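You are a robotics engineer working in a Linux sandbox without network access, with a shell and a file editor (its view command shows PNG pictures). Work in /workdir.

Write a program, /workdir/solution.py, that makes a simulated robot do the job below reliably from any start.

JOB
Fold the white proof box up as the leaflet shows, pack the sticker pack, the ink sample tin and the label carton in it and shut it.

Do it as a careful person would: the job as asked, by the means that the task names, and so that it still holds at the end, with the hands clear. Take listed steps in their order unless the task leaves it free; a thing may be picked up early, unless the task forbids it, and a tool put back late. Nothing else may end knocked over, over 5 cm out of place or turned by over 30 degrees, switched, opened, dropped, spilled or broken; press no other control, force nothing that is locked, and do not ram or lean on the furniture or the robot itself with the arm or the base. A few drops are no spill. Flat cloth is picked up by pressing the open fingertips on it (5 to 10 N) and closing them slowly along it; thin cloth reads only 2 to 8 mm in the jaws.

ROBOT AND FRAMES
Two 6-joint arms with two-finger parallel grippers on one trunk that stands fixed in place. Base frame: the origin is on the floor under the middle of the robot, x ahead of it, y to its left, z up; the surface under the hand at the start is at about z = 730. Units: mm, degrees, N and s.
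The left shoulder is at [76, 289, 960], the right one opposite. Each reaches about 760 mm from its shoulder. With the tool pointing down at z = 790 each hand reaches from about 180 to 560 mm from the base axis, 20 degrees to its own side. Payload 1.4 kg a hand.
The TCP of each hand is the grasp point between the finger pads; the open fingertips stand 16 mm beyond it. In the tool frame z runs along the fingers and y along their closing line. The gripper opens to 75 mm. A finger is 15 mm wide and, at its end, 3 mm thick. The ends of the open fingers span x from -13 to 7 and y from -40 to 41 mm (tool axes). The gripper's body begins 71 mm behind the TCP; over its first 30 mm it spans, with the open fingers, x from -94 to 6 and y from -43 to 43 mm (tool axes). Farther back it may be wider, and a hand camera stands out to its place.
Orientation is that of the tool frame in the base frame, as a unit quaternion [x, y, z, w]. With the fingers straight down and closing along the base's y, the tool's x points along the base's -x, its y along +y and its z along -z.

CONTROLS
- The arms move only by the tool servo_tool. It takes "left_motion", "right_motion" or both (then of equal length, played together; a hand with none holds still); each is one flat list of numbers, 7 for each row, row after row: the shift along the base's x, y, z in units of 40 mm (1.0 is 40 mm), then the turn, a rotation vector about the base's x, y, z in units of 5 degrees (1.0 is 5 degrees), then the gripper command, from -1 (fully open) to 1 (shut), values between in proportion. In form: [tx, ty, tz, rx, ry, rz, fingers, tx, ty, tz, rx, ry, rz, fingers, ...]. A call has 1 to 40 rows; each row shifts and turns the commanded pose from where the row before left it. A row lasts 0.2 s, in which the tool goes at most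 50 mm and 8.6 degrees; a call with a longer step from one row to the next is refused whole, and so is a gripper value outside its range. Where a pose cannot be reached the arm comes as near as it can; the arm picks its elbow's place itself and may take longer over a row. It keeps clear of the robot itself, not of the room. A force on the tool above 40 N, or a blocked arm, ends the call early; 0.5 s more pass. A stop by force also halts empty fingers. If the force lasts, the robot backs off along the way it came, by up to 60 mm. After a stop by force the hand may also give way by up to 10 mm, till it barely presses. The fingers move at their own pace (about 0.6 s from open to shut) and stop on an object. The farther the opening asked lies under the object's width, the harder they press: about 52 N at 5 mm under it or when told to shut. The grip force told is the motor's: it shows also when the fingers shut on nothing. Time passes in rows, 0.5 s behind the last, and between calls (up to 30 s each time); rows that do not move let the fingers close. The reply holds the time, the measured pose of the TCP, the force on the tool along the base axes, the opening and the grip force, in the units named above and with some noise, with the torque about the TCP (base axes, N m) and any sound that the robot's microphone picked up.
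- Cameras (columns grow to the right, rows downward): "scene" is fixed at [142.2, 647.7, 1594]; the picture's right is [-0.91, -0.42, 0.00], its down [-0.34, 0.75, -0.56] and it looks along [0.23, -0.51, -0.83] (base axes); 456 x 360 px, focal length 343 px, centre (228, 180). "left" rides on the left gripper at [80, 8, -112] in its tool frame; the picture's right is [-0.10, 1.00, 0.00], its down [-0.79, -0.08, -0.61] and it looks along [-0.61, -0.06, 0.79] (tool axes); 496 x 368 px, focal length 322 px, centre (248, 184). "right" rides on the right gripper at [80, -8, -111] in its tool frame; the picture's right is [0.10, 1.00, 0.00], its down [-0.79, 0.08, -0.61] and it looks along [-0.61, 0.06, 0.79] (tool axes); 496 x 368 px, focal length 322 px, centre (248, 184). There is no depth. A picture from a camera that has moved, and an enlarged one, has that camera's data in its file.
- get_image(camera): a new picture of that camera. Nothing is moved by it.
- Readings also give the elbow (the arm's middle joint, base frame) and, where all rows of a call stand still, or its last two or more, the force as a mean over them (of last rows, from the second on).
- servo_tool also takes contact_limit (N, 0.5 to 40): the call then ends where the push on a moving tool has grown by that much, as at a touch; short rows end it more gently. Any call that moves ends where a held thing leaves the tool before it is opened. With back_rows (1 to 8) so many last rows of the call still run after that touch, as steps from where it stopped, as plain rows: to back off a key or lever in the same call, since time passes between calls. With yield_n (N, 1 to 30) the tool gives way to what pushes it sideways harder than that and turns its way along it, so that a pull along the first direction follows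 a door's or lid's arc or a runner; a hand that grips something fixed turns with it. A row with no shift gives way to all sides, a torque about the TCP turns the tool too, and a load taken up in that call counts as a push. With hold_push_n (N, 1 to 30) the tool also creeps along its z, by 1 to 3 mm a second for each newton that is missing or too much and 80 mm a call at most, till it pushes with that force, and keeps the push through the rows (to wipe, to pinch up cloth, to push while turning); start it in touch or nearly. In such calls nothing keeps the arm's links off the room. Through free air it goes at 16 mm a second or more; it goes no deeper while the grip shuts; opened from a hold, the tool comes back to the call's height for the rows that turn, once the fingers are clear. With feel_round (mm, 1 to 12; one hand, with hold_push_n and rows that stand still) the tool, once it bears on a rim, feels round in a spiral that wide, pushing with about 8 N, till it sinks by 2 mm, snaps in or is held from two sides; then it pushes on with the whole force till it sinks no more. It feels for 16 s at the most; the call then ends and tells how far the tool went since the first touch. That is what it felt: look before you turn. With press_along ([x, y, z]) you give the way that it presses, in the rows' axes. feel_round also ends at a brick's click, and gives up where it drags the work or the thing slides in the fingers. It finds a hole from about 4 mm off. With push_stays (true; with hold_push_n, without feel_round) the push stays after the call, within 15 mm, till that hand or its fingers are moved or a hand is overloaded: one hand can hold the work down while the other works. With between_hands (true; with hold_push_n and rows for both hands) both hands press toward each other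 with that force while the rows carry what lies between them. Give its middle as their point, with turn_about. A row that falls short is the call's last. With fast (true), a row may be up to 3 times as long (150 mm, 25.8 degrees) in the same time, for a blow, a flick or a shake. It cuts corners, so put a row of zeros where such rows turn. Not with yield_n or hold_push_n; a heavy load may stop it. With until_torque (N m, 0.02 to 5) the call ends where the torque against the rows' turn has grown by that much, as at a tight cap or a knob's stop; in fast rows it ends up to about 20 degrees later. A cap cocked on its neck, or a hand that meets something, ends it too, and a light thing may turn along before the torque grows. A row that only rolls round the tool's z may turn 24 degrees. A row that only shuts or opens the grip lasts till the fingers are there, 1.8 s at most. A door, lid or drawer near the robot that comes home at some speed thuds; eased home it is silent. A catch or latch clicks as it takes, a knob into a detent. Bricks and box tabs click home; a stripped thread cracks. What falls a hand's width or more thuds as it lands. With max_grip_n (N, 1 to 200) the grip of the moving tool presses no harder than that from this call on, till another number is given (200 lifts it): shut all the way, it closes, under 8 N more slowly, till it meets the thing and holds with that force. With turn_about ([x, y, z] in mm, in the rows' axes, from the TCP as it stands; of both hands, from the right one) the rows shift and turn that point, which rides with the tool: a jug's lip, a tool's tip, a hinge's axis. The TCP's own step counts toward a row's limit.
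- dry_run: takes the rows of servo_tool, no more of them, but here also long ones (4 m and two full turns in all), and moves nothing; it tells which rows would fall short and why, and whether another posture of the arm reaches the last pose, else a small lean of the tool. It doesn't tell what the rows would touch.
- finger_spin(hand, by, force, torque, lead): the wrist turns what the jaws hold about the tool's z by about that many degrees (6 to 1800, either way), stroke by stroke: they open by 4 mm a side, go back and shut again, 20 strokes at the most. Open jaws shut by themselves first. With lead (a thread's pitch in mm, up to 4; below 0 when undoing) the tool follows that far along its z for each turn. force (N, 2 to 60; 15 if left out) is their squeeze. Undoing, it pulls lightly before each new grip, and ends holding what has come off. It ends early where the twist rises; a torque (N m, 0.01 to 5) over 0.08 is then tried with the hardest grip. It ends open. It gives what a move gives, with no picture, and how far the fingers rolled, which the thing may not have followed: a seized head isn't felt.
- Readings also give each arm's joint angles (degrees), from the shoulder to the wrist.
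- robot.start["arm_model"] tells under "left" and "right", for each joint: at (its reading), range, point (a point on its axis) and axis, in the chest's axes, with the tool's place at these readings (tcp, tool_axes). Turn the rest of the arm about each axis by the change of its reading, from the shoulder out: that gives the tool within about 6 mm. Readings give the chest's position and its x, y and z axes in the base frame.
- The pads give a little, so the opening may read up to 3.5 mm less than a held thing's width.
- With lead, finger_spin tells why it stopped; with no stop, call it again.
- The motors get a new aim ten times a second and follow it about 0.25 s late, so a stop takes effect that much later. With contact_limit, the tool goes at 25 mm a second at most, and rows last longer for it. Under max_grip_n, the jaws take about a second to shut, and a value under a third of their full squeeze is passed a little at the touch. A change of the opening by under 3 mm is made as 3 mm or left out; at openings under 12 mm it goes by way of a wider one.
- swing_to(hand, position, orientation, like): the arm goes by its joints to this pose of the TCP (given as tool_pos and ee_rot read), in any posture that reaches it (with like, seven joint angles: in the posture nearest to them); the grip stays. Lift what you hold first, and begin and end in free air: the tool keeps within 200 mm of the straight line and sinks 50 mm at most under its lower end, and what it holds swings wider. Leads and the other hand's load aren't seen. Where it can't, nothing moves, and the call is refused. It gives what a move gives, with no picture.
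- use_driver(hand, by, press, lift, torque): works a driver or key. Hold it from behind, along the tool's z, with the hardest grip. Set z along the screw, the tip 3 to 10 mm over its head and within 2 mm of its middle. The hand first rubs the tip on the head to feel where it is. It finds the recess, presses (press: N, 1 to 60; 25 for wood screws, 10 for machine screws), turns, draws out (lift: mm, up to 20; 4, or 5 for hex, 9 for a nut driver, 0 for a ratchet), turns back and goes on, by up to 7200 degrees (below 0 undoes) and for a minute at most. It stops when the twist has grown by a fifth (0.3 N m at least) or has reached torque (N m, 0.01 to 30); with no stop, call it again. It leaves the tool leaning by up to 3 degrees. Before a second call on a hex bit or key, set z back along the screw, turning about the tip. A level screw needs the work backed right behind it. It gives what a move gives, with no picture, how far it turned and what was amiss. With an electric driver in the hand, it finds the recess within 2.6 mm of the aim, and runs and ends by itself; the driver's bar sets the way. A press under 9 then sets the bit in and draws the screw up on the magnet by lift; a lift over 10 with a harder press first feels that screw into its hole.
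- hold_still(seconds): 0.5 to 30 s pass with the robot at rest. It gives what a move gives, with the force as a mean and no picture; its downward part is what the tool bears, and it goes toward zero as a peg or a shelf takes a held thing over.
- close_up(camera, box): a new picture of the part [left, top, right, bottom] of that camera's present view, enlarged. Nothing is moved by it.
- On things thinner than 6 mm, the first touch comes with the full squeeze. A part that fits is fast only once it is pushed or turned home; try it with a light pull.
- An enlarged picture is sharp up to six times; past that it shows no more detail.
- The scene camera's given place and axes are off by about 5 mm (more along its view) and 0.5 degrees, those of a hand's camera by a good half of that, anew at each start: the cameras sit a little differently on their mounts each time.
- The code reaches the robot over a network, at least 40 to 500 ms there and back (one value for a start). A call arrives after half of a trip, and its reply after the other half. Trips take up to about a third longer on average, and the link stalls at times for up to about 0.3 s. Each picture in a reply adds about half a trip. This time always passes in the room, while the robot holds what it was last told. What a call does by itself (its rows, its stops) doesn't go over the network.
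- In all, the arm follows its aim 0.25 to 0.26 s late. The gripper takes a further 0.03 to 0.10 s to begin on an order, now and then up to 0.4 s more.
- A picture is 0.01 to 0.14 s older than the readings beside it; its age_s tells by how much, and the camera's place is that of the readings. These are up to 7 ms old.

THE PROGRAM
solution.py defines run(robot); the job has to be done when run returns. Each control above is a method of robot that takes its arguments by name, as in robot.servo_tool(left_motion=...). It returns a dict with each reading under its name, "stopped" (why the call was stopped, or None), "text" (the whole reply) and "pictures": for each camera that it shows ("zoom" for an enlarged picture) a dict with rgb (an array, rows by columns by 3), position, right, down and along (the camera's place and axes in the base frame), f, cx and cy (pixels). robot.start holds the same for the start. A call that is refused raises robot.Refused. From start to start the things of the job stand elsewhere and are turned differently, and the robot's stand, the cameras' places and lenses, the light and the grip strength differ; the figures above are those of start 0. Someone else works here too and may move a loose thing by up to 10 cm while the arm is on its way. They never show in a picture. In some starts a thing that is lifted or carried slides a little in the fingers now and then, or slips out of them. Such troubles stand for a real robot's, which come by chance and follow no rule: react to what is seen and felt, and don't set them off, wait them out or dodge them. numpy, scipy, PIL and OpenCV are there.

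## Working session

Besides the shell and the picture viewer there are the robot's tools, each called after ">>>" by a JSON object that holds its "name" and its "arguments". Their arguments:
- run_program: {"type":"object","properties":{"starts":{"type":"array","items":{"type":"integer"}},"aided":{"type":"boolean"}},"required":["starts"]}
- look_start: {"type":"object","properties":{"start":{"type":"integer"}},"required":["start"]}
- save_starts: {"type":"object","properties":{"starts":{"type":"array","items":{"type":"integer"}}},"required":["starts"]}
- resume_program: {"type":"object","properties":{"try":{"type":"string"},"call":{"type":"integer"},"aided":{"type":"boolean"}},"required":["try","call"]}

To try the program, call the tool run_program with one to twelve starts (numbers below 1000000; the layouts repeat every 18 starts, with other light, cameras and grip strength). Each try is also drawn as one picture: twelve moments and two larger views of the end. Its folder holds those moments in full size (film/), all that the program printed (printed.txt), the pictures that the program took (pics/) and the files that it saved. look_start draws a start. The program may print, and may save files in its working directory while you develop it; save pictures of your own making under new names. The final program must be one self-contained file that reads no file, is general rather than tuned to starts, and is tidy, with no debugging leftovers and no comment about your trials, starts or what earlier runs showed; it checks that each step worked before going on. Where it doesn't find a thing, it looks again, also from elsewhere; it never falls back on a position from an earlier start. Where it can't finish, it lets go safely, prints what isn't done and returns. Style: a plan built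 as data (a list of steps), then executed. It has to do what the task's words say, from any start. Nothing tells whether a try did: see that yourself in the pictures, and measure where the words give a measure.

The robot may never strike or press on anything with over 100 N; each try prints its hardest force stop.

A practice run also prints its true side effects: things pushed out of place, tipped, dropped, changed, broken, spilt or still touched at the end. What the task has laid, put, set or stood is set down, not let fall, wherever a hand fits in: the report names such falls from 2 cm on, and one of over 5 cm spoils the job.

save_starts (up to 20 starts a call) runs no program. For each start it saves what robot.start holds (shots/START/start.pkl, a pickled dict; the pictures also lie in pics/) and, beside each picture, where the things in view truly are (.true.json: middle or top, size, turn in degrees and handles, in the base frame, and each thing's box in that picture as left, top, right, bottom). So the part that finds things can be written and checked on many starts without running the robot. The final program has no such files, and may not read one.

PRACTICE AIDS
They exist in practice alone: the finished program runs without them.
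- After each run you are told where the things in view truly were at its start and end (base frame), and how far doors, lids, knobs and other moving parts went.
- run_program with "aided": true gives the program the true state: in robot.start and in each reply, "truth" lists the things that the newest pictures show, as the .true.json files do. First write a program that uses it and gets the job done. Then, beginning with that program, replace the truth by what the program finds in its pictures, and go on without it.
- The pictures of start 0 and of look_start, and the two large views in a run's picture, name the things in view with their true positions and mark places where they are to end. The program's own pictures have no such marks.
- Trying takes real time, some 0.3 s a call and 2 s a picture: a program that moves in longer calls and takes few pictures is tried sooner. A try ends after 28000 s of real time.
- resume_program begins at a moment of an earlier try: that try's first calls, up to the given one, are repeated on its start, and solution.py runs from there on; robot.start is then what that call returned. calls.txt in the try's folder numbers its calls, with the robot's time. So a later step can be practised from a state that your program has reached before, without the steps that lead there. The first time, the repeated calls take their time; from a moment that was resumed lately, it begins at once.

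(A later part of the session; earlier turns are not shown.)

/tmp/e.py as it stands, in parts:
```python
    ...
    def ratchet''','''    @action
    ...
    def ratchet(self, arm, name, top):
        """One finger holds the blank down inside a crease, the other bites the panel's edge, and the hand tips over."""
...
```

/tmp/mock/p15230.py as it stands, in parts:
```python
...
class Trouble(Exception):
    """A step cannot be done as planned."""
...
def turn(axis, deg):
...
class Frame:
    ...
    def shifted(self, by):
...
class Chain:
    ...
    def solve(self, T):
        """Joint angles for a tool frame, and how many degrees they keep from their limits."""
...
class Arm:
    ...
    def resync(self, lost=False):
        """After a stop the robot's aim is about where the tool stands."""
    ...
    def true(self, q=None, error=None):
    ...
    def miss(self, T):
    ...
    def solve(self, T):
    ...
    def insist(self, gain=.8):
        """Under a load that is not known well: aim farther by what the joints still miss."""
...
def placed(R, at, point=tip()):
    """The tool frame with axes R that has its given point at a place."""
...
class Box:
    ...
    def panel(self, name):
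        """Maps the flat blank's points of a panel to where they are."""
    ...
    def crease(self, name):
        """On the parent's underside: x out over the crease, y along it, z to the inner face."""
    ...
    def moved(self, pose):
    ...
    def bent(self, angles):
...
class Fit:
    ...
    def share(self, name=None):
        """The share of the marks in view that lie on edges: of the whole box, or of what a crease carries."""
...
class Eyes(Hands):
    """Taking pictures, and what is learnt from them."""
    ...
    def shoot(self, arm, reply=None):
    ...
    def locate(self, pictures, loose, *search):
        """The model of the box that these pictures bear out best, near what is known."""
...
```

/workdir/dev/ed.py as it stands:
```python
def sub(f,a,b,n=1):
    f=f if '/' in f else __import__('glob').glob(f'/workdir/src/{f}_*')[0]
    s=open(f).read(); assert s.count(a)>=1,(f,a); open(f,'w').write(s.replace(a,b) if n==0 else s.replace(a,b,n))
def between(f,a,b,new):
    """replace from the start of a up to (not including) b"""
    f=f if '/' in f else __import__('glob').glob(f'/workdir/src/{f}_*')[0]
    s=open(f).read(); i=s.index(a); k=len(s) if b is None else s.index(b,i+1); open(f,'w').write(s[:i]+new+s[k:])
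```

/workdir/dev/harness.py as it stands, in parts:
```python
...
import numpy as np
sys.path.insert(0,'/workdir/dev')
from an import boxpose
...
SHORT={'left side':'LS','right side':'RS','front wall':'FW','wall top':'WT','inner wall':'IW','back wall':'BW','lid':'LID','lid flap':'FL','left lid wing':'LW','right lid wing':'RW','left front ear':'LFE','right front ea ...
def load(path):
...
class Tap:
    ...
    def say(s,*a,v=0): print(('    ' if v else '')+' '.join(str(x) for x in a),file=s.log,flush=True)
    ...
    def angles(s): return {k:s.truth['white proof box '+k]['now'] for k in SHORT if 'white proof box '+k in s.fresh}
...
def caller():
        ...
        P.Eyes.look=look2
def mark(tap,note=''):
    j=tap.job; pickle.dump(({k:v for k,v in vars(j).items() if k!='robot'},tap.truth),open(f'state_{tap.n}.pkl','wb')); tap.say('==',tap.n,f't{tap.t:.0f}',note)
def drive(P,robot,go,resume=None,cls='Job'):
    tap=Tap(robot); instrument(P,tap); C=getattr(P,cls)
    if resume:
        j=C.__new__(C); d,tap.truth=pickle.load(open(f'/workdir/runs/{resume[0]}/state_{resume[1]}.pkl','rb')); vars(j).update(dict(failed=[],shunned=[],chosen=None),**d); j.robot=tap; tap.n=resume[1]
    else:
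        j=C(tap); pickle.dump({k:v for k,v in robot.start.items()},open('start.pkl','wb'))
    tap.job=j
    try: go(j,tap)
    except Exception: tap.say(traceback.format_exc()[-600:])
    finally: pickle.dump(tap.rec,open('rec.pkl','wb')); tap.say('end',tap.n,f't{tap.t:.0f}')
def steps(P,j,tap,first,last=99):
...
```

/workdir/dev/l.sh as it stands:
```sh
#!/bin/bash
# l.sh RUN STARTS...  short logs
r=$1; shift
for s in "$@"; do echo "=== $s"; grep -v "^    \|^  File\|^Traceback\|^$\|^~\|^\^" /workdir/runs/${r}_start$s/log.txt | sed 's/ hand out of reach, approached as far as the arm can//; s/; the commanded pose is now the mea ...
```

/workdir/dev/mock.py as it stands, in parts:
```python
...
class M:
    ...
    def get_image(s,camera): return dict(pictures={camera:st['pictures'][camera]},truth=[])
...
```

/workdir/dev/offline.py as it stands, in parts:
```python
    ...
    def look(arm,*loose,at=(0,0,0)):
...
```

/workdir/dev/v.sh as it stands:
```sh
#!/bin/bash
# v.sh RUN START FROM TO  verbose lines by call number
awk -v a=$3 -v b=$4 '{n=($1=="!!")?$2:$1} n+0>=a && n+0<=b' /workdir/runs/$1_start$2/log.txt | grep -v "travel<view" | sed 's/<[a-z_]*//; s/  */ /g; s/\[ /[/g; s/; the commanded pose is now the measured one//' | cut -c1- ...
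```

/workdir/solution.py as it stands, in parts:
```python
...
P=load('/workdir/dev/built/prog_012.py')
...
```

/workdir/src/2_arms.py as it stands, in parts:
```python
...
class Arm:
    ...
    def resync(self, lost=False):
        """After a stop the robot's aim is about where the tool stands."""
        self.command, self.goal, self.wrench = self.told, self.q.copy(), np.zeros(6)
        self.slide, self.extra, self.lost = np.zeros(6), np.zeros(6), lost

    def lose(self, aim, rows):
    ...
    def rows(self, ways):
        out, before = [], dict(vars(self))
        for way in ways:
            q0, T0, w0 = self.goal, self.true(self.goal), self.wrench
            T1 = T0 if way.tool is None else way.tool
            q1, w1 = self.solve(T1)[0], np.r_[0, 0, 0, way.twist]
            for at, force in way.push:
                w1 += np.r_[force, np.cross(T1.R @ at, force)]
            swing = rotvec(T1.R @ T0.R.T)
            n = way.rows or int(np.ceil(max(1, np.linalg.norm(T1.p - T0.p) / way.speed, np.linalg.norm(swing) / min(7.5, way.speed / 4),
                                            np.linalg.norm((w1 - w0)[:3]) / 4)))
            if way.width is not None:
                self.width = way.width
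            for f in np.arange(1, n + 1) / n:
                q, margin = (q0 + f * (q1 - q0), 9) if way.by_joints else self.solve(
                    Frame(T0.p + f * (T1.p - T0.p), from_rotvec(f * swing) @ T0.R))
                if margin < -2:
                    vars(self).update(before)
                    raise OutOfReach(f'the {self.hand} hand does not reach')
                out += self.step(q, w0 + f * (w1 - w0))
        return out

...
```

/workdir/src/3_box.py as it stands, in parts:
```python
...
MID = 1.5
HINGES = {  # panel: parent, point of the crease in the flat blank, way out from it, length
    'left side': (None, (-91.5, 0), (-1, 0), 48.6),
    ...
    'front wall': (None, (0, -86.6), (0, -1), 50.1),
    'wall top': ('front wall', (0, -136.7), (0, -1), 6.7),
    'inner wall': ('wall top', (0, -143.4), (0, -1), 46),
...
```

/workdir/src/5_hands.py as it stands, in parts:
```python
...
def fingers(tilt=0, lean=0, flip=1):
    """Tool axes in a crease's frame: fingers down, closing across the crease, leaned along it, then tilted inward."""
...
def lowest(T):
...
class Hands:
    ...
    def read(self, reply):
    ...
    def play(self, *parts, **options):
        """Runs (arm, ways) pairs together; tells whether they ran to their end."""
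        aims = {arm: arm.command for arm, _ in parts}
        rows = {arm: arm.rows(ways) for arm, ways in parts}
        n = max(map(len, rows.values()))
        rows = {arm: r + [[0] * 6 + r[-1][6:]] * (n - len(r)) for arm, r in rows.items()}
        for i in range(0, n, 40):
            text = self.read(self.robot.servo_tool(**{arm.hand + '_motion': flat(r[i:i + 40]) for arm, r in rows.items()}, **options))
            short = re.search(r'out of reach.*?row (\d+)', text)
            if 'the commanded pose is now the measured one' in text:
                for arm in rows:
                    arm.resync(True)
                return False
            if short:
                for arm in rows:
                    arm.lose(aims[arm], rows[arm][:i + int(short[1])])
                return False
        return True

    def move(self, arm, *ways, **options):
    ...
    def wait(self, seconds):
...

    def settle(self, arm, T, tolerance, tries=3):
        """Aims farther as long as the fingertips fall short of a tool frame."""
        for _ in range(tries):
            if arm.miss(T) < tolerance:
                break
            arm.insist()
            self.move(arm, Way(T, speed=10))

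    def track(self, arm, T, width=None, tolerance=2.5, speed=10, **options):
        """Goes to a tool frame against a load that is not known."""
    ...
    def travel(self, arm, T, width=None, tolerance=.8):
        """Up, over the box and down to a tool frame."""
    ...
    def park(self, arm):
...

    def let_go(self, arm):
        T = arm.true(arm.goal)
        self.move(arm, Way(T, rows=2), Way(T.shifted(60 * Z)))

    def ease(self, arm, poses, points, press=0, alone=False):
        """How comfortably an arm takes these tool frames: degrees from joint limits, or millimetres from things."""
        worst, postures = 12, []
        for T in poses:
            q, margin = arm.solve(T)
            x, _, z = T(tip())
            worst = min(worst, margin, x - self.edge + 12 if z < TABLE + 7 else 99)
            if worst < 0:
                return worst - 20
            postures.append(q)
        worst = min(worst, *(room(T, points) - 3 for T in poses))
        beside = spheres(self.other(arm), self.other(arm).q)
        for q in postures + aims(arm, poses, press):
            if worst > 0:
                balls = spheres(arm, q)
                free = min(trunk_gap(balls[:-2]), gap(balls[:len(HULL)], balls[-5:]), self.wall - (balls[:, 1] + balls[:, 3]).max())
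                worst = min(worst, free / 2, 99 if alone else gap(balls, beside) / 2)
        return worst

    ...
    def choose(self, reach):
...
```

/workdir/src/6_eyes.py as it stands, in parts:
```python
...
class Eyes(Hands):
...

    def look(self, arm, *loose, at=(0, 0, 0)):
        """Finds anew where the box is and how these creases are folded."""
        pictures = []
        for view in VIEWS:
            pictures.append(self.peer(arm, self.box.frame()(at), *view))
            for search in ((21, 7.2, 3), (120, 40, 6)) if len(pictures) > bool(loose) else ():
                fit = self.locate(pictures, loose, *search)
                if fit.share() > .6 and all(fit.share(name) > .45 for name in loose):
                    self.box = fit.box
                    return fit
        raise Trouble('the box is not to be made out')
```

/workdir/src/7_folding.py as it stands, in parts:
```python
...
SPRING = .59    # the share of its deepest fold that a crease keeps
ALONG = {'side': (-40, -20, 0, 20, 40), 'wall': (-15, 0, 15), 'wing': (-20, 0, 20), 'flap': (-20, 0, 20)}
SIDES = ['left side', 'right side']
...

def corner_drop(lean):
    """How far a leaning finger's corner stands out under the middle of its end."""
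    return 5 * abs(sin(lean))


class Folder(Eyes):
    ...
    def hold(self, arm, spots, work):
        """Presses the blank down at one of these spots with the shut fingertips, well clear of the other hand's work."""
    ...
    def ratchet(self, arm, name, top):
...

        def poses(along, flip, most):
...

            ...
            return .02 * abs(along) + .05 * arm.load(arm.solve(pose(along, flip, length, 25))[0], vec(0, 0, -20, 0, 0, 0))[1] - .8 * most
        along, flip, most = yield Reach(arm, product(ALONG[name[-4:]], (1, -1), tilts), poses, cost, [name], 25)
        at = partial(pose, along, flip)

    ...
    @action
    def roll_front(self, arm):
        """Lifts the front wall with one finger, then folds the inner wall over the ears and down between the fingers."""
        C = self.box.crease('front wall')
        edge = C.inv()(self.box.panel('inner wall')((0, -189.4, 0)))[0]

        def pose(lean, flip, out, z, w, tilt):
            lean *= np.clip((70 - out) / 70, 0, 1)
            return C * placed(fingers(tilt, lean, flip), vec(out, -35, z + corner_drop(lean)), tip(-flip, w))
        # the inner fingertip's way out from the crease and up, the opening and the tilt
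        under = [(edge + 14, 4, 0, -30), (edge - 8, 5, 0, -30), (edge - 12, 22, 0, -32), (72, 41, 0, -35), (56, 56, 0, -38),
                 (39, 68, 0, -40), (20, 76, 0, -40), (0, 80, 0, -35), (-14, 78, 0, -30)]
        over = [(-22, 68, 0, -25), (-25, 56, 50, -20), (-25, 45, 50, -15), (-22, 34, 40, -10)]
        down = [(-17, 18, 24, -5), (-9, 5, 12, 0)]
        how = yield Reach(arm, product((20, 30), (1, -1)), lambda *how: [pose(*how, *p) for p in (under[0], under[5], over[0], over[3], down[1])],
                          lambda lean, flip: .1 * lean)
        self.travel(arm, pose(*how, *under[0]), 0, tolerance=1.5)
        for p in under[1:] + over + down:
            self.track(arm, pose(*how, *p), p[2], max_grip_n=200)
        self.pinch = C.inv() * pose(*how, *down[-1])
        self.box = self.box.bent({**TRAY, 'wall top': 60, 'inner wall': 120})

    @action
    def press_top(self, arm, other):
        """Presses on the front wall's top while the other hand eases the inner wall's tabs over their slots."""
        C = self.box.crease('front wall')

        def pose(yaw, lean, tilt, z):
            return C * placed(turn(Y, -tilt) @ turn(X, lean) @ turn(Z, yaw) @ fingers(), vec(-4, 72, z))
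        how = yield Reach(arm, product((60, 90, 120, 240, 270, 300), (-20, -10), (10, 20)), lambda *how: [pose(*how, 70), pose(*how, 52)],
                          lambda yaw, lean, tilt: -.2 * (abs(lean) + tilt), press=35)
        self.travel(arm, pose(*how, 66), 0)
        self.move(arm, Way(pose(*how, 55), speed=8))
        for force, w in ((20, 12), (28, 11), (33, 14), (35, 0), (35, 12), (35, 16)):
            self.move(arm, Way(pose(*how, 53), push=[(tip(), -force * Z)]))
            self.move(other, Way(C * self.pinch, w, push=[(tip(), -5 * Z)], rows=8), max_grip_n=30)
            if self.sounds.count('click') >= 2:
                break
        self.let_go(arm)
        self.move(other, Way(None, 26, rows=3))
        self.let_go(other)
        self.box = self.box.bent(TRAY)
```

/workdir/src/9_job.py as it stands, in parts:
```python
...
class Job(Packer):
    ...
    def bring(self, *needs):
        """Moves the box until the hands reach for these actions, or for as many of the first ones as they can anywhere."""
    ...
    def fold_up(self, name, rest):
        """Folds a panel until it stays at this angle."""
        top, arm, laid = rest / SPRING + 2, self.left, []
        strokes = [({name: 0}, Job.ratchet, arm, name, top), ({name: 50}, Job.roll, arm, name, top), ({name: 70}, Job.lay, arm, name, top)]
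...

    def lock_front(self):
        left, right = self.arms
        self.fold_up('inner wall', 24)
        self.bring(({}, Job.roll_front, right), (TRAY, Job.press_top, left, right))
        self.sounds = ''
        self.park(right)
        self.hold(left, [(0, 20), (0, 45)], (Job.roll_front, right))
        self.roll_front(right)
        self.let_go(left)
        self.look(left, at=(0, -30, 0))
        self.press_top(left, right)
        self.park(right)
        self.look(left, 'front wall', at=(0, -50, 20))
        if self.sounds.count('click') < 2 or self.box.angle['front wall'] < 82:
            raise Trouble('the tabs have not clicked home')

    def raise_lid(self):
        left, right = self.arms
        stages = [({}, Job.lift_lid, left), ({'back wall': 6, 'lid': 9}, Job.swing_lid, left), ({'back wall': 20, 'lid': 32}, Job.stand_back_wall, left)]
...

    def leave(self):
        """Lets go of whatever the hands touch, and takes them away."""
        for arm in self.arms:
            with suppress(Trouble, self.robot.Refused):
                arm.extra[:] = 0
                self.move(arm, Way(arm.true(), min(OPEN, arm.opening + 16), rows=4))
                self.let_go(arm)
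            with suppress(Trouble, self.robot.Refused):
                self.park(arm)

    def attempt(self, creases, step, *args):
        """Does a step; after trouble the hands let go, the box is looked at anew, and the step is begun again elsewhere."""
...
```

```bash
cd /workdir; cat > /tmp/e1.py <<'EOF'
import sys; sys.path.insert(0,'/workdir/dev')
from ed import *
sub('2',"""        self.slide, self.extra, self.lost = np.zeros(6), np.zeros(6), lost
""","""        self.slide, self.extra, self.lost, self.push = np.zeros(6), np.zeros(6), lost, ()
""")
sub('2',"""            if way.width is not None:
                self.width = way.width
""","""            self.width, self.push = self.width if way.width is None else way.width, way.push
""")
between('5',"            if 'the commanded pose is now the measured one' in text:","            if short:","""            if 'the commanded pose is now the measured one' in text:
                holding = [(arm, Way(arm.true(arm.goal), push=arm.push)) for arm in self.arms if arm.push and arm not in rows]
                for arm in self.arms:
                    arm.resync(True)
                for arm, way in holding:
                    self.move(arm, way)
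                return False
""")
between('5',"    def let_go(self","    def ease(",'''    def let_go(self, arm, width=None):
        """Eases off, opens the fingers, and rises straight up as far as the arm reaches."""
        arm.extra[:] = 0
        T = arm.true()
        self.move(arm, Way(T, rows=2), Way(T, width, rows=1 if width is None else 4), max_grip_n=45)
        up = next((U for rise in (60, 45, 30) for U in [T.shifted(rise * Z)] if arm.solve(U)[1] > 0), T)
        if not self.move(arm, Way(up)):
            self.move(arm, Way(up))
        self.settle(arm, up, 8)

''')
sub('3',"'wall top': ('front wall', (0, -136.7), (0, -1), 6.7)","'wall top': ('front wall', (0, -136.7), (0, -1), 52.7)")
sub('3',"way out from it, length","way out from it, length up to the free edge")
sub('7',"'wall': (-15, 0, 15), ","' top': (-15, 0, 15), ")
sub('7',"poses, cost, [name], 25)","poses, cost, [name, 'inner wall'], 25)")
EOF
python3 /tmp/e1.py
python3 - <<'EOF'
import sys; sys.path.insert(0,'/workdir/dev')
from ed import *
sub('/workdir/dev/harness.py',"""    if resume:
        j=C.__new__(C)""","""    if isinstance(resume,list):
        def off(r):
            d=pickle.load(open(f'/workdir/runs/{r[0]}/state_{r[1]}.pkl','rb'))[0]
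            return sum(np.abs(a.q-np.array(robot.start[a.hand+'_joint angles'])[P.JOINTS]).sum() for a in d['arms'])
        resume=min(resume,key=off); tap.say('resume',resume,'off %.1f'%off(resume))
    if resume:
        j=C.__new__(C)""")
sub('/workdir/dev/harness.py',"j.robot=tap; tap.n=resume[1]","j.robot=tap; tap.n=resume[1]\n        for a in j.arms: a.push=getattr(a,'push',())")
s=open('/workdir/dev/harness.py').read()
s+='''def truth(j,tap,arm,note='',keys=None):
    """a picture only for the sake of the truth"""
    tap.get_image(camera=arm.hand); ta=tap.angles(); tp=tap.pose()
    if tp is not None and hasattr(j,'gauge'): tp=tp+j.gauge-j.box.pose
    tap.say('  T',tap.n,note,f'p{len(tap.rec)-1}',tp,*[f'{SHORT[k]}={v:.0f}' for k,v in ta.items() if (SHORT[k] in keys.split() if keys else abs(v)>2)])
EARS_DONE=[('080_start0',793),('080_start6',971),('080_start10',1011),('080_start11',669),('080_start13',791),('080_start16',750)]
'''
open('/workdir/dev/harness.py','w').write(s)
EOF
cat > dev/x_front.py <<'EOF'
def run(robot): drive(P,robot,go,EARS_DONE)
def go(j,tap):
    left,right=j.arms
    j.bring(({'wall top':0},Job.ratchet,left,'wall top',52))
    for i in range(6):
        j.park(right); j.ratchet(left,'wall top',52)
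        j.look(left,'wall top',at=(0,-137,0)); truth(j,tap,left,'ratchet')
        if j.box.angle['wall top']>16: break
        j.failed.append(j.chosen)
    j.bring(({},Job.roll_front,right))
    j.park(right)
    j.hold(left,[(0,20),(0,45)],(Job.roll_front,right))
    mark(tap,'held')
    arm=right
    C = j.box.crease('front wall')
    edge = C.inv()(j.box.panel('inner wall')((0, -189.4, 0)))[0]
    def pose(lean, flip, out, z, w, tilt):
        lean *= np.clip((70 - out) / 70, 0, 1)
        return C * placed(fingers(tilt, lean, flip), vec(out, -35, z + corner_drop(lean)), tip(-flip, w))
    path = [(edge + 14, 4, 0, -30, 0, 0), (edge - 10, 4, 0, -30, 0, 0), (edge - 14, 22, 0, -32, 0, 2), (72, 41, 0, -35, -1, 3), (56, 58, 30, -35, -2, 2),
            (38, 71, 50, -35, -2, 2), (18, 80, 56, -35, -3, 1), (0, 84, 56, -30, -4, 0), (-16, 81, 56, -25, -4, -1), (-28, 70, 56, -20, -3, -3), (-33, 54, 56, -15, 0, -5),
            (-31, 40, 52, -10, 2, -5), (-27, 28, 42, -5, 3, -5), (-22, 17, 30, 0, 3, -4), (-9,14,10,0,0,-2)]
    how=j.choose(Reach(arm, product((20, 30), (1, -1)), lambda *how: [pose(*how, *p[:4]) for p in path[::3]],lambda lean, flip: .1 * lean))
    j.travel(arm, pose(*how, *path[0][:4]), 0, tolerance=1.5)
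    for *p,fx,fz in path[1:]:
        T=pose(*how,*p); way=Way(T,p[2],[(tip(-how[1],p[2]),C.R@vec(fx,0,fz))],speed=8)
        j.move(arm,way,Way(T,p[2],way.push,rows=1),max_grip_n=200)
        for k in range(2):
            if arm.miss(T)<6: break
            arm.insist(.5); j.move(arm,Way(T,p[2],way.push,rows=2))
        truth(j,tap,arm,f'{np.round(p)} at {C.inv()(arm.true()(tip(-how[1],arm.opening)))} w{arm.opening} F{C.R.T@arm.force} k{k}','FW WT IW RFE')
    mark(tap,'pinched')
    for w in (0,14,0):
        j.move(arm,Way(T,w,rows=6)); truth(j,tap,arm,f'w{w} at {C.inv()(arm.true()(tip(-how[1],arm.opening)))} w{arm.opening} F{C.R.T@arm.force}','FW WT IW RFE')
    j.let_go(arm,26); j.let_go(left); j.park(right); j.look(left,'front wall'); truth(j,tap,left,'end')
    mark(tap,'end')
EOF
python3 build.py dev/x_front.py
```

```text
(no output)
```

>>> {"name": "resume_program", "arguments": {"try": "080_start13", "call": 791, "aided": true}}

```text
start 13: the program ran to its end; ended at 1608 s after 146 calls; force stops 2, the hardest at 45 N; side effects: none; picture: runs/084_start13/film.png
truly, at the start (base frame, mm): white proof box middle [362.0, 59.0, 731.0], turned -11.0 degrees; sticker pack middle [306.0, -268.0, 749.0], turned -82.0 degrees; white proof box inside top [362.0, 61.0, 733.0], turned -11.0 degrees; ink sample tin middle [394.0, -265.0, 753.0], turned -85.0 degrees; label carton middle [483.0, -249.0, 752.0], turned -89.0 degrees; white proof box left side middle [247.0, 81.0, 731.0], turned to 0.0 degrees (shut 90.0, open 0.0); proofs board middle [398.0, -260.0, 737.0], turned -85.0 degrees; white proof box left front ear middle [226.0, -29.0, 731.0], turned to -0.0 degrees (shut 90.0, open 0.0); white proof box front wall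 middle [340.0, -51.0, 731.0], turned to -0.0 degrees (shut 90.0, open 0.0); white proof box inner wall middle [330.0, -106.0, 731.0], turned to -0.0 degrees (shut 90.0, open 0.0); white proof box wall top middle [335.0, -79.0, 731.0], turned to -0.0 degrees (shut 90.0, open 0.0); white proof box left back ear middle [269.0, 190.0, 731.0], turned to 0.0 degrees (shut 90.0, open 0.0); white proof box back wall middle [383.0, 169.0, 731.0], turned to -0.0 degrees (shut 90.0, open 0.0); white proof box right side middle [476.0, 37.0, 731.0], turned to 0.0 degrees (shut 90.0, open 0.0); white proof box right front ear middle [455.0, -74.0, 731.0], turned to -0.0 degrees (shut 90.0, open 0.0); white proof box right back ear middle [497.0, 146.0, 731.0], turned to 0.0 degrees (shut 90.0, open 0.0)
truly, at the end (base frame, mm): white proof box middle [434.0, 190.0, 732.0], turned -8.0 degrees; sticker pack middle [306.0, -268.0, 749.0], turned -82.0 degrees; white proof box inside top [434.0, 191.0, 733.0], turned -8.0 degrees; ink sample tin middle [394.0, -265.0, 753.0], turned -85.0 degrees; label carton middle [483.0, -249.0, 752.0], turned -89.0 degrees; white proof box inner wall middle [422.0, 95.0, 790.0], turned to 71.9 degrees (shut 90.0, open 0.0); white proof box wall top middle [419.0, 74.0, 775.0], turned to 27.5 degrees (shut 90.0, open 0.0); white proof box left front ear middle [357.0, 113.0, 761.0], turned to 84.8 degrees (shut 90.0, open 0.0); white proof box front wall middle [421.0, 89.0, 752.0], turned to 53.6 degrees (shut 90.0, open 0.0); white proof box left side middle [340.0, 202.0, 756.0], turned to 80.8 degrees (shut 90.0, open 0.0); white proof box right side middle [528.0, 177.0, 756.0], turned to 82.6 degrees (shut 90.0, open 0.0); proofs board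 middle [398.0, -260.0, 737.0], turned -85.0 degrees; white proof box left back ear middle [378.0, 285.0, 761.0], turned to 81.7 degrees (shut 90.0, open 0.0); white proof box right back ear middle [512.0, 267.0, 760.0], turned to 82.2 degrees (shut 90.0, open 0.0); white proof box back wall middle [449.0, 301.0, 731.0], turned to -0.0 degrees (shut 90.0, open 0.0); box leaflet middle [733.0, 126.0, 863.0], turned -105.0 degrees
truly, parts that move: white proof box left side turns from 90 (shut) to 0 (open) degrees: 0 at the start, 0 to 135.8 on the way, 80.8 at the end; white proof box left front ear turns from 90 (shut) to 0 (open) degrees: -0 at the start, -3.3 to 142.2 on the way, 84.8 at the end; white proof box front wall turns from 90 (shut) to 0 (open) degrees: -0 at the start, -1.9 to 94.3 on the way, 53.6 at the end; white proof box inner wall turns from 90 (shut) to 0 (open) degrees: -0 at the start, -0.3 to 123.1 on the way, 71.9 at the end; white proof box wall top turns from 90 (shut) to 0 (open) degrees: -0 at the start, -1.3 to 56.8 on the way, 27.5 at the end; white proof box left back ear turns from 90 (shut) to 0 (open) degrees: 0 at the start, -3.3 to 142.2 on the way, 81.7 at the end; white proof box back wall turns from 90 (shut) to 0 (open) degrees: -0 at the start, -0.3 to 0.7 on the way, -0 at the end; white proof box right side turns from 90 (shut) to 0 (open) degrees: 0 at the start, 0 to 135.2 on the way, 82.6 at the end
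```

```bash
cd /workdir; dev/l.sh 084 13
```

```text
=== 13
resume ('080_start13', 791) off 0.1
 route ['ratchet'] [391.7 160.4 -5.8] -> [420. 180. -7.5] 1s
 carry[0,0,1,0] p0 [420.4 180. -7.1] e[-2.5 0.8 -0.1] s0.84
 !! 812 ratchet<go stopped in row 6 (left hand): the held thing left the tool
 ratchet[0,-1,46] p2 [419.9 179.6 -6.8] e[-2.6 0.9 0.3] s0.78
 T 824 ratchet p3 [ 2.6 -0.9 -0.3] LS=80 RS=71 LFE=82 RFE=82 LBE=82 RBE=82
 ratchet[0,-1,46] p5 [422.9 183. -7.5] e[-0.9 -0.3 -0.1] s0.77 WT=18(0) IW=-1(20)
 T 846 ratchet p6 [0.9 0.3 0.1] LS=80 RS=69 IW=20 LFE=82 RFE=82 LBE=82 RBE=82
== 850 t1504 held
 T 861 [ 91. 4. 0. -30.] at [103.5 -33.5 1.6] w0.0 F[ 8.9 -1. 3.3] k1 p7 [0.8 0.4 0.2] FW=0 WT=-1 IW=12 RFE=82
 T 865 [ 87. 22. 0. -32.] at [ 84. -34.5 28.8] w0.0 F[ 5.9 -0.9 2.4] k1 p8 [0.8 0.4 0.2] FW=0 WT=11 IW=40 RFE=82
 T 869 [ 72 41 0 -35] at [ 59. -33.2 50.7] w0.0 F[1.1 1.6 0.1] k1 p9 [0.7 0.5 0.1] FW=26 WT=10 IW=36 RFE=82
 T 873 [ 56 58 30 -35] at [ 50.9 -34.3 60.4] w29.8 F[ 1.2 1.4 -2.6] k1 p10 [0.7 0.5 0.1] FW=38 WT=9 IW=33 RFE=82
 T 875 [ 38 71 50 -35] at [ 37.2 -34.9 71.3] w49.6 F[ 1.1 1.5 -1.1] k0 p11 [0.7 0.5 0.1] FW=50 WT=9 IW=32 RFE=82
 T 879 [ 18 80 56 -35] at [ 11.5 -35.6 86.5] w55.7 F[ 0.1 0.3 -0.6] k1 p12 [0.7 0.5 0.1] FW=69 WT=8 IW=32 RFE=82
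 T 881 [ 0 84 56 -30] at [ -3.2 -34.9 85.8] w55.4 F[ 3.3 -0.6 0.6] k0 p13 [0.7 0.5 0.1] FW=80 WT=8 IW=32 RFE=85
 T 883 [-16 81 56 -25] at [-20.2 -35.1 83.7] w55.7 F[ 4.6 -2.2 1.8] k0 p14 [0.7 0.5 0.1] FW=91 WT=8 IW=32 RFE=95
 T 885 [-28 70 56 -20] at [-29.7 -34.6 74.3] w55.7 F[ 2.8 -0.8 4. ] k0 p15 [0.7 0.5 0.1] FW=93 WT=13 IW=43 RFE=102
 T 888 [-33 54 56 -15] at [-33. -35.5 60.2] w56.0 F[ 1.1 -1.3 9.9] k1 p16 [0.7 0.5 0.1] FW=94 WT=15 IW=61 RFE=106
 T 892 [-31 40 52 -10] at [-33.1 -34.1 52.9] w52.2 F[ 0.2 -1.9 16.8] k1 p17 [0.7 0.5 0.1] FW=94 WT=15 IW=72 RFE=109
 T 896 [-27 28 42 -5] at [-31.1 -35.7 46.5] w42.2 F[ 2.7 -3. 24.9] k1 p18 [0.7 0.5 0.1] FW=94 WT=15 IW=76 RFE=109
 !! 898 go stopped in row 2 (right hand): the arm was blocked (hand on something outside)
 T 901 [-22 17 30 0] at [-28.8 -31.2 42.7] w30.4 F[-1.8 -2.3 19.1] k1 p19 [ 1.5 4.6 -0.2] FW=91 WT=14 IW=102 RFE=91
 T 905 [-9 14 10 0] at [-18.8 -31.7 40.9] w17.0 F[ 6.2 -5.1 20.7] k1 p20 [ 1.5 4.6 -0.2] FW=90 WT=14 IW=119 RFE=90
== 905 t1554 pinched
 T 907 w0 at [-17.3 -31.5 41.7] w15.0 F[ 2.8 -3.4 19.9] p21 [ 1.5 4.6 -0.2] FW=90 WT=16 IW=123 RFE=90
 T 909 w14 at [-16.8 -29.3 21.5] w15.0 F[ 1.3 -1.9 11.5] p22 [ 1.5 4.6 -0.2] FW=90 WT=43 IW=123 RFE=90
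 T 911 w0 at [-10.8 -29.5 19.2] w8.3 F[-1.6 -0.6 12.4] p23 [ 1.5 4.6 -0.2] FW=91 WT=57 IW=122 RFE=90
)
prog.Trouble: the box is not to be made out
end 937 t1608
```

```bash
cd /workdir; dev/v.sh 084 13 803 850 | sed 's/ dq.*//' | cut -c1-130; python3 - <<'EOF'
import json
t=json.load(open('/workdir/shots/0/pics/000_left.true.json')) if __import__('os').path.exists('/workdir/shots/0/pics/000_left.true.json') else None
print([ (x['name'],{k:v for k,v in x.items() if k not in('name','box')}) for x in (t if isinstance(t,list) else t['things']) if 'wall' in x['name']] if t else None)
EOF
```

```text
 804 travel l [-0.7 -167.7 11.8] miss [-0.8 -3.8 -1.2] w 68.8 F [-2. 1. 1.]
 805 settle l [-0.9 -165.6 11.1] miss [-0.9 -1.7 -1.9] w 68.8 F [-1. 1. 1.]
 806 settle l [-0.9 -160.2 11.2] miss [-0.9 3.8 -1.7] w 68.8 F [-3. 3. 0.]
 807 settle l [0.7 -163. 13. ] miss [0.7 1. 0. ] w 68.8 F [-4. 2. 0.]
 808 ratchet l [1.2 -163.6 -4.5] miss [1.2 0.4 -5.3] w 68.8 F [-1. 2. 24.]
 809 ratchet l [0.4 -159. -6.1] miss [0.4 0.5 -7. ] w 61.1 F [2. -5. 23.]
 810 ratchet l [1.5 -159.1 0.2] miss [1.5 0.3 -5.4] w 60.8 F [3. -3. 22.]
 811 ratchet l [1.4 -157.9 4.3] miss [1.4 0.7 -5.4] w 60.2 F [0. -3. 22.]
 !! 812 ratchet stopped in row 6 (left hand): the held thing left the tool
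 812 ratchet l [1.8 -155.2 9.5] miss [0. 0. 0.] w 37.8 F [1. -1. 1.]
 813 ratchet l [-4. -156.9 65.1] miss [-4. 3.6 -7.4] w 62.7 F [-1. 1. -2.]
 826 travel l [-0.3 -164.8 15.1] miss [-0.3 -0.8 1.6] w 68.2 F [-1. 1. 1.]
 827 settle l [-2.8 -162.8 10.8] miss [-2.8 1.1 -2.7] w 68.2 F [-2. 3. 1.]
 828 settle l [0.1 -163.2 12.2] miss [0.1 0.7 -1.3] w 68.2 F [-3. 2. 1.]
 829 settle l [-0.1 -164.5 13.3] miss [-0.2 -0.6 -0.2] w 68.2 F [-0. -1. -0.]
 830 ratchet l [-0.2 -165.4 -4.9] miss [-0.2 -1.4 -5.7] w 68.2 F [0. 2. 24.]
 831 ratchet l [-0.1 -160.5 -5.5] miss [-0.1 -0.9 -6.5] w 59.2 F [2. -4. 25.]
 832 ratchet l [0.6 -160.8 0.3] miss [0.6 -1.4 -5.3] w 58.9 F [2. -3. 22.]
 833 ratchet l [-0.1 -159.7 3.5] miss [-0.1 -1.1 -6.3] w 58.2 F [2. -4. 22.]
 834 ratchet l [-0.1 -159.1 7. ] miss [-0.1 -1.8 -6.7] w 54.7 F [1. -4. 21.]
 835 ratchet l [0.9 -153.5 15. ] miss [0.8 -4.3 -7.6] w 44.2 F [2. -6. 15.]
 837 ratchet l [-0.9 -163.5 73.9] miss [-0.9 0.1 1. ] w 69.1 F [-2. 1. -2.]
 848 travel l [-0.9 46.2 22. ] miss [-1. 1.2 3.7] w 0.0 F [0. 1. -1.]
 849 settle l [-0.1 46.4 18.1] miss [-0.1 1.4 -0.1] w 0.0 F [-1. 0. 2.]
 850 hold l [-1.8 49.5 -2.1] miss [-1.8 4.5 -7.4] w 0.0 F [-1. -0. 20.]
[('white proof box front wall', {'centre': [403.0, 71.0, 731.0], 'moves': 'turns', 'axis': [-0.85, -0.53, 0.0], 'pivot': [390.0, 92.0, 731.0], 'now': -0.0, 'shut_open': [90.0, 0.0]}), ('white proof box wall top', {'centre': [418.0, 47.0, 731.0], 'moves': 'turns', 'axis': [-0.85, -0.53, 0.0], 'pivot': [416.0, 50.0, 731.0], 'now': -0.0, 'shut_open': [90.0, 0.0]}), ('white proof box inner wall', {'centre': [433.0, 23.0, 731.0], 'handles': [[442.0, 9.0, 731.0]], 'moves': 'turns', 'axis': [-0.85, -0.53, 0.0], 'pivot': [420.0, 44.0, 731.0], 'now': -0.0, 'shut_open': [90.0, 0.0]}), ('white proof box back wall',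 {'centre': [285.0, 260.0, 731.0], 'moves': 'turns', 'axis': [0.85, 0.53, 0.0], 'pivot': [298.0, 239.0, 731.0], 'now': -0.0, 'shut_open': [90.0, 0.0]})]
```

```bash
cd /workdir; cat > dev/pics.py <<'EOF'
"""pics.py RUNDIR i j k ... -> /tmp/p.png"""
import sys,pickle,numpy as np,cv2
rec=pickle.load(open(f'/workdir/runs/{sys.argv[1]}/rec.pkl','rb'))
ims=[]
for i in map(int,sys.argv[2:]):
    im=np.ascontiguousarray(rec[i]['pic']['rgb'][:,:,::-1]); im=cv2.resize(im,(496,368)); cv2.putText(im,str(i),(5,20),0,.7,(0,0,255),2); ims.append(im)
c=3 if len(ims)>4 else 2
while len(ims)%c: ims.append(ims[0]*0)
cv2.imwrite('/tmp/p.png',np.vstack([np.hstack(ims[i:i+c]) for i in range(0,len(ims),c)]))
EOF
python3 dev/pics.py 084_start13 15 16 17 18 19 23
```

```text
(no output)
```

View /tmp/p.png

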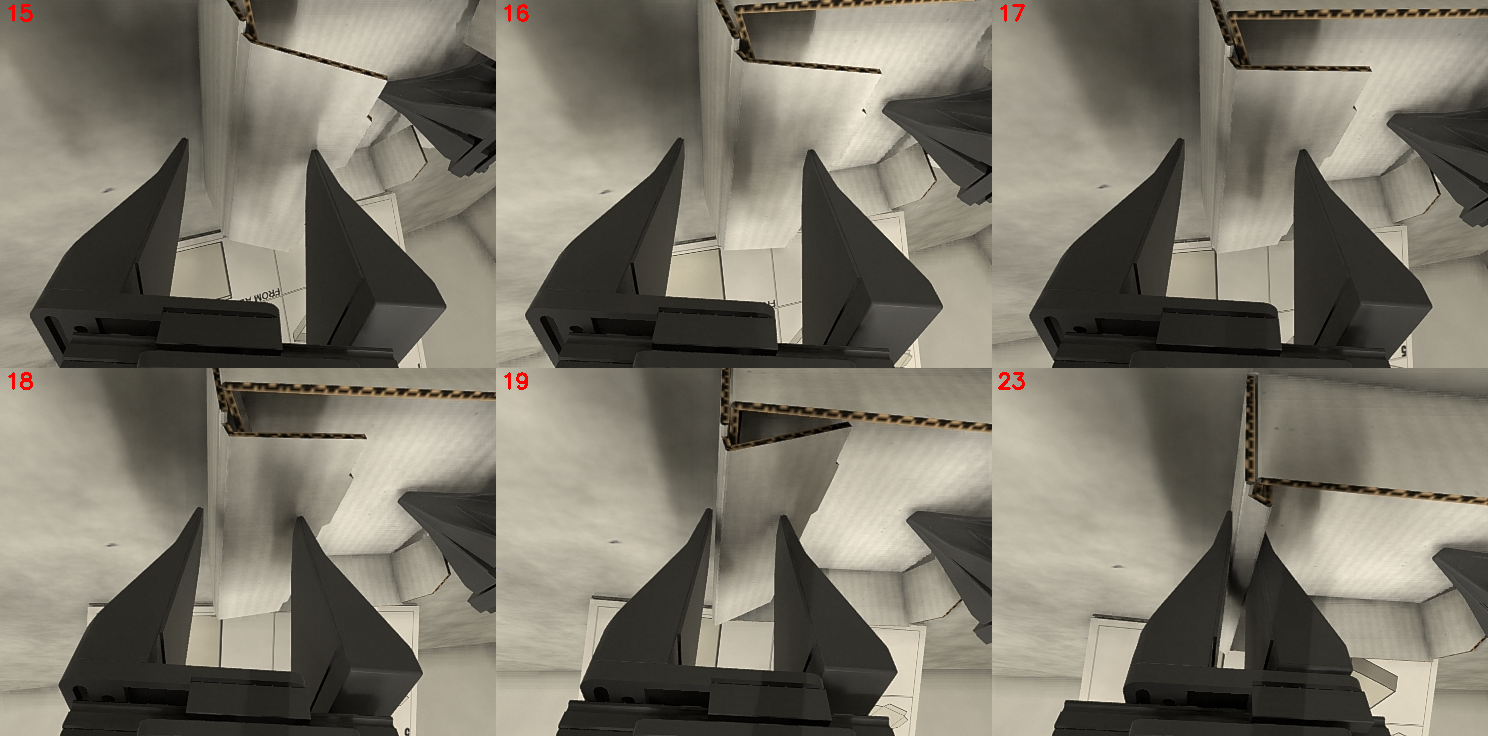

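```bash
cd /workdir; python3 - <<'EOF'
import pickle,sys
sys.path.insert(0,'dev')
from harness import SHORT
rec=pickle.load(open('runs/084_start13/rec.pkl','rb'))
for i in range(12,24):
    t={x['name'][16:]:x.get('now') for x in rec[i]['truth']}
    print(i,*[f'{v}={t[k]:.1f}' for k,v in SHORT.items() if k in t and v in 'LS RS FW WT IW LFE RFE'.split()])
print([ (x['name'],x.get('handles')) for x in rec[12]['truth'] if 'handles' in x])
EOF
```

```text
12 LS=79.5 RS=69.4 FW=69.0 WT=8.2 IW=32.1 LFE=84.5 RFE=82.2
13 LS=79.2 RS=69.4 FW=79.5 WT=8.1 IW=31.8 LFE=87.0 RFE=85.3
14 LS=79.1 RS=69.5 FW=90.6 WT=8.1 IW=31.8 LFE=91.2 RFE=95.0
15 LS=79.0 RS=71.3 FW=92.9 WT=13.4 IW=42.8 LFE=104.8 RFE=101.8
16 LS=78.4 RS=75.2 FW=93.8 WT=14.9 IW=61.2 LFE=109.2 RFE=106.5
17 LS=78.2 RS=78.0 FW=94.0 WT=14.8 IW=71.8 LFE=111.5 RFE=108.8
18 LS=79.7 RS=79.6 FW=93.6 WT=15.3 IW=75.8 LFE=111.5 RFE=109.1
19 LS=81.5 RS=81.4 FW=90.7 WT=13.7 IW=101.5 LFE=91.3 RFE=91.3
20 LS=84.1 RS=84.1 FW=90.5 WT=14.0 IW=119.3 LFE=90.4 RFE=90.4
21 LS=85.1 RS=85.1 FW=90.5 WT=15.8 IW=123.0 LFE=90.3 RFE=90.3
22 LS=87.1 RS=87.1 FW=90.4 WT=43.0 IW=123.0 LFE=89.9 RFE=89.9
23 LS=87.6 RS=87.6 FW=90.6 WT=56.8 IW=122.5 LFE=90.0 RFE=90.0
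[('white proof box inner wall', [[422.0, 94.0, 824.0]]), ('white proof box left front ear', [[379.0, 103.0, 756.0]]), ('white proof box left back ear', [[399.0, 281.0, 755.0]]), ('white proof box right back ear', [[497.0, 268.0, 768.0]]), ('white proof box right front ear', [[472.0, 89.0, 769.0]])]
```

```bash
cd /workdir; cat > /tmp/e2.py <<'EOF'
import sys; sys.path.insert(0,'/workdir/dev')
from ed import *
sub('3',"'wall top': ('front wall', (0, -136.7), (0, -1), 52.7)","'wall top': ('front wall', (0, -136.7), (0, -1), 6.7)")
sub('3',"way out from it, length up to the free edge","way out from it, length")
sub('7',"' top': (-15, 0, 15), ","'wall': (-15, 0, 15), ")
sub('7',"poses, cost, [name, 'inner wall'], 25)","poses, cost, [name], 25)")
between('7',"    @action\n    def roll_front",None,'''    @action
    def roll_front(self, arm):
        """Lifts the front wall with one finger, then folds the inner wall over the ears and down between the fingers."""
        C = self.box.crease('front wall')
        edge = C.inv()(self.box.panel('inner wall')((0, -192.6, 0)))[0]
        # the inner fingertip's place and push as (out from the crease) + 1j * (up), the opening and the tilt
        path = [(edge + 14 + 4j, 0, 0, -42), (edge - 9 + 4j, 0, 0, -42), (edge - 14 + 20j, 2j, 0, -40)]
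        for wall, bend, push, w, tilt in ROLL:
            spot = MID * 1j + 50.1 * cis(wall) + 6.7 * cis(wall + max(12, bend - 122)) + (33 - 3j) * cis(wall + bend)
            path.append((spot, push * cis(wall + bend + 90), w, tilt))

        def pose(lean, flip, spot, _, w, tilt):
            lean *= np.clip((70 - spot.real) / 70, 0, 1)
            return C * placed(fingers(tilt, lean, flip), vec(spot.real, -40, spot.imag + corner_drop(lean)), tip(-flip, w))
        lean, flip = yield Reach(arm, product((20, 30), (1, -1)), lambda *how: [pose(*how, *p) for p in (*path[::3], PINCH)], lambda lean, flip: .1 * lean)
        self.travel(arm, pose(lean, flip, *path[0]), 0, tolerance=1.5)
        for spot, push, w, tilt in (*path[1:], PINCH):
            T, force = pose(lean, flip, spot, push, w, tilt), [(tip(-flip, w), C.R @ vec(push.real, 0, push.imag))]
            arm.extra *= .5
            self.move(arm, Way(T, w, force, speed=8), Way(T, w, force, rows=1), max_grip_n=45)
            self.settle(arm, T, 6, tries=2, gain=.5)
        arm.extra[:] = 0
        self.pinch = arm.true()
        self.move(arm, Way(self.pinch, 0, rows=6), max_grip_n=20)
        self.box = self.box.bent({**TRAY, 'wall top': 58, 'inner wall': 122})
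        if arm.opening > 12:
            raise Trouble('the inner wall has not come down')

    @action
    def press_top(self, arm, other):
        """Presses on the front wall's top while the other hand eases the inner wall's tabs over their slots."""
        def pose(yaw, lean, tilt, z):
            return self.box.crease('front wall') * placed(turn(Y, -tilt) @ turn(X, lean) @ turn(Z, yaw) @ fingers(), vec(-6, 68, z))
        how = yield Reach(arm, product((60, 90, 120, 240, 270, 300), (-20, -10), (10, 20)), lambda *how: [pose(*how, 85), pose(*how, 52)],
                          lambda yaw, lean, tilt: -.2 * (abs(lean) + tilt), press=35)
        self.travel(arm, pose(*how, 85), 0, tolerance=3)
        self.glance(arm)
        self.track(arm, pose(*how, 64), tolerance=1)
        self.move(arm, Way(pose(*how, 56), speed=8))
        for force, w in ((15, 0), (25, 12), (32, 0), (35, 12), (35, 0), (35, 15)):
            self.move(arm, Way(pose(*how, 53), push=[(tip(), -force * Z)]))
            self.move(other, Way(self.pinch, w, push=[(tip(), -4 * Z)], rows=8), max_grip_n=20)
            if self.sounds.count('click') >= 2:
                break
        self.let_go(arm)
        self.let_go(other, 26)
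        self.box = self.box.bent(TRAY)
''')
sub('7',"""

def corner_drop""","""ROLL = [    # the front wall's angle, the bend at its top, the finger's push, the opening and the hand's tilt
    (22, 38, 2, 0, -38), (40, 38, 2, 30, -35), (58, 38, 2, 50, -35), (74, 38, 2.5, 56, -32), (88, 40, 4, 56, -28), (90, 58, 5, 56, -22),
    (89, 76, 6, 56, -15), (84, 92, 6, 52, -10), (84, 110, 6, 50, -6), (86, 130, 7, 44, -3), (88, 150, 7, 32, 0), (89, 168, 4, 18, 0)]
PINCH = (-11 + 13j, -2j, 15, 0)


def corner_drop""")
sub('5',"""    def settle(self, arm, T, tolerance, tries=3):""","""    def settle(self, arm, T, tolerance, tries=3, gain=.8):""")
sub('5',"""            arm.insist()
            self.move(arm, Way(T, speed=10))""","""            arm.insist(gain)
            self.move(arm, Way(T, push=arm.push, speed=10))""")
sub('6',"    def look(self, arm",'''    def glance(self, arm):
        """Corrects the box's place by what a camera sees from where it is, if it sees enough."""
        self.wait(.5)
        fit = self.locate([self.shoot(arm)], (), 12, 4.8, 3)
        if fit.share() > .55 and fit.matched.sum() > 25:
            self.box = self.box.moved(fit.box.pose)
        return fit

    def look(self, arm''')
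between('9',"    def lock_front(self):","    def raise_lid",'''    def lock_front(self):
        left, right = self.arms
        if self.box.angle['front wall'] > 82:
            return
        self.fold_up('inner wall', 19)
        self.bring(({}, Job.roll_front, right), (TRAY, Job.press_top, left, right))
        self.sounds = ''
        self.park(right)
        self.hold(left, [(0, 20), (0, 45)], (Job.roll_front, right))
        self.roll_front(right)
        self.let_go(left)
        self.press_top(left, right)
        self.park(right)
        self.look(left, 'front wall', at=(0, -50, 20))
        if self.box.angle['front wall'] < 82:
            raise Trouble('the tabs have not clicked home')

''')
sub('9',"top, arm, laid = rest / SPRING + 2, self.left, []","top, arm, laid = max(52, rest / SPRING + 2), self.left, []")
between('9',"    def leave(self):","    def attempt",'''    def leave(self):
        """Lets go of whatever the hands touch, and takes them away."""
        for arm in self.arms:
            with suppress(Trouble, self.robot.Refused):
                if lowest(arm.true()) < CRUISE:
                    self.let_go(arm, min(OPEN, arm.opening + 20))
        for arm in self.arms * 2:
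            with suppress(Trouble, self.robot.Refused):
                self.park(arm)

''')
EOF
python3 /tmp/e2.py
python3 - <<'EOF'
import sys; sys.path.insert(0,'/workdir/dev')
from ed import *
sub('/workdir/dev/harness.py',"def mark(tap","""    glance=P.Eyes.glance
    def glance2(j,arm):
        old=j.box.pose.copy(); r=glance(j,arm); tp=tap.pose()
        tap.say(f'  glance p{len(tap.rec)-1} s%.2f n%.0f'%(r.share(),r.matched.sum()),'by',r.box.pose-old,'' if tp is None else f'e{r.box.pose-tp-j.gauge}'); return r
    P.Eyes.glance=glance2
def mark(tap""")
EOF
cat > dev/x_front.py <<'EOF'
def run(robot): drive(P,robot,go,EARS_DONE)
def go(j,tap):
    left,right=j.arms
    settle,move=Job.settle,Job.move
    def st(arm,note):
        C=j.box.crease('front wall')
        truth(j,tap,right,f'{note} {arm.hand[0]} {C.inv()(arm.true()(tip()))} w{right.opening} F{np.round(C.R.T@arm.force)}','FW WT IW RFE RS')
    def settle2(j,arm,T,*a,**k):
        settle(j,arm,T,*a,**k)
        if k.get('gain')==.5: st(arm,f'miss {arm.miss(T):.0f}')
    def move2(j,arm,*w,**k):
        r=move(j,arm,*w,**k)
        if k.get('max_grip_n')==20: st(left if caller().startswith('press') else right,'press')
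        return r
    Job.settle,Job.move=settle2,move2
    rf=Job.roll_front
    def rf2(j,arm): mark(tap,'held'); rf(j,arm); mark(tap,'pinched')
    rf2.reach=rf.reach; rf2.__name__='roll_front'; Job.roll_front=rf2
    j.lock_front()
    mark(tap,'4 front')
    Job.settle,Job.move=settle,move
    steps(P,j,tap,5)
EOF
python3 build.py dev/x_front.py; sed -n 1,40p dev/offline.py
```

```text
"""offline rehearsal from a surveyed state: perfect arms, modelled folds"""
import sys,os; sys.path.insert(0,'/workdir/dev')
import glob,pickle,runpy,numpy as np,time
os.makedirs('/tmp/mock',exist_ok=True); os.chdir('/tmp/mock')
import harness
code='\n\n'.join(open(f).read() for f in sorted(glob.glob('/workdir/src/[0-9]*.py'))); path=f'/tmp/mock/p{os.getpid()}.py'; open(path,'w').write(code)
P=harness.load(path)
def rehearse(s,go):
    f=sorted(glob.glob(f'/workdir/dev/states/{s}.pkl'))[0]
    d,truth=pickle.load(open(f,'rb')); j=P.Job.__new__(P.Job); vars(j).update(dict(failed=[],shunned=[],chosen=None),**d); j.list_things()
    class M:
        class Refused(Exception): pass
        def servo_tool(s,**k):
            out=dict(stopped=None,text='heard: click',time=0)
            for a in j.arms:
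                h=a.hand
                for r in np.reshape(k.get(h+'_motion',[]),(-1,7)): assert np.linalg.norm(r[:3])*40<=50 and np.linalg.norm(r[3:6])*5<=8.6 and abs(r[6])<=1,r
                q=a.goal; T=a.chain.links(q)[0]
                out.update({h+'_tool_pos':T.p,h+'_ee_rot':P.Rot.from_matrix(T.R).as_quat(),h+'_joint angles':np.insert(q,2,0),h+'_contact_force':[0,0,0],h+'_gripper_width':max(a.width,j.held),h+'_wrist_torque':[0,0,0],h+'_gripper_force':0})
            return out
        def swing_to(s,**k): return s.servo_tool()
        def dry_run(s,**k): return dict(text='',stopped=None)
        def hold_still(s,seconds): return s.servo_tool()
    j.robot=M(); j.held=0; j.shoot=lambda arm:None; out=[]; st=dict(op='',o=None)
    def choose(reach):
        name=reach.poses.__qualname__.split('.')[1]; reach=reach._replace(options=list(reach.options))
        try: o=P.Hands.choose(j,reach)
        except P.Trouble: out.append(f'WHY {name} '+harness.why(P,j,reach)); raise
        if name!='peer':
            st.update(op=name,o=o); e=next(j.rated(reach._replace(options=[o]),False))[1]
            if name not in('slide','carry'): out.append(name[:9]+(f'{o[-1]:.0f}' if name in('ratchet','roll') else str(o[:3]).replace(' ','') if name in('transfer',) else '')+(f'!{e:.0f}' if e<3 else ''))
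        return o
    j.choose=choose
    def look(arm,*loose,at=(0,0,0)):
        [j.peer(arm,j.box.frame()(at),*v) for v in P.VIEWS[:1+bool(loose)]]; op,o=st['op'],st['o']; A={}
        if op in('slide','carry'): out.append(op[0]+'>%s%.0f,%.0f,%.0f'%(arm.hand[0],*j.box.pose))
        elif op=='ratchet':
            n=loose[0]; L=P.HINGES[n][3]; f=L*P.cis(j.box.angle[n])+8; t=np.angle(f,True)+o[-1]; A={n:.59*(t+np.degrees(np.arcsin(8*P.sin(t)/L)))}
        elif op=='roll': A={loose[0]:.59*o[-1]}
        elif op=='lay': A={loose[0]:87}
```

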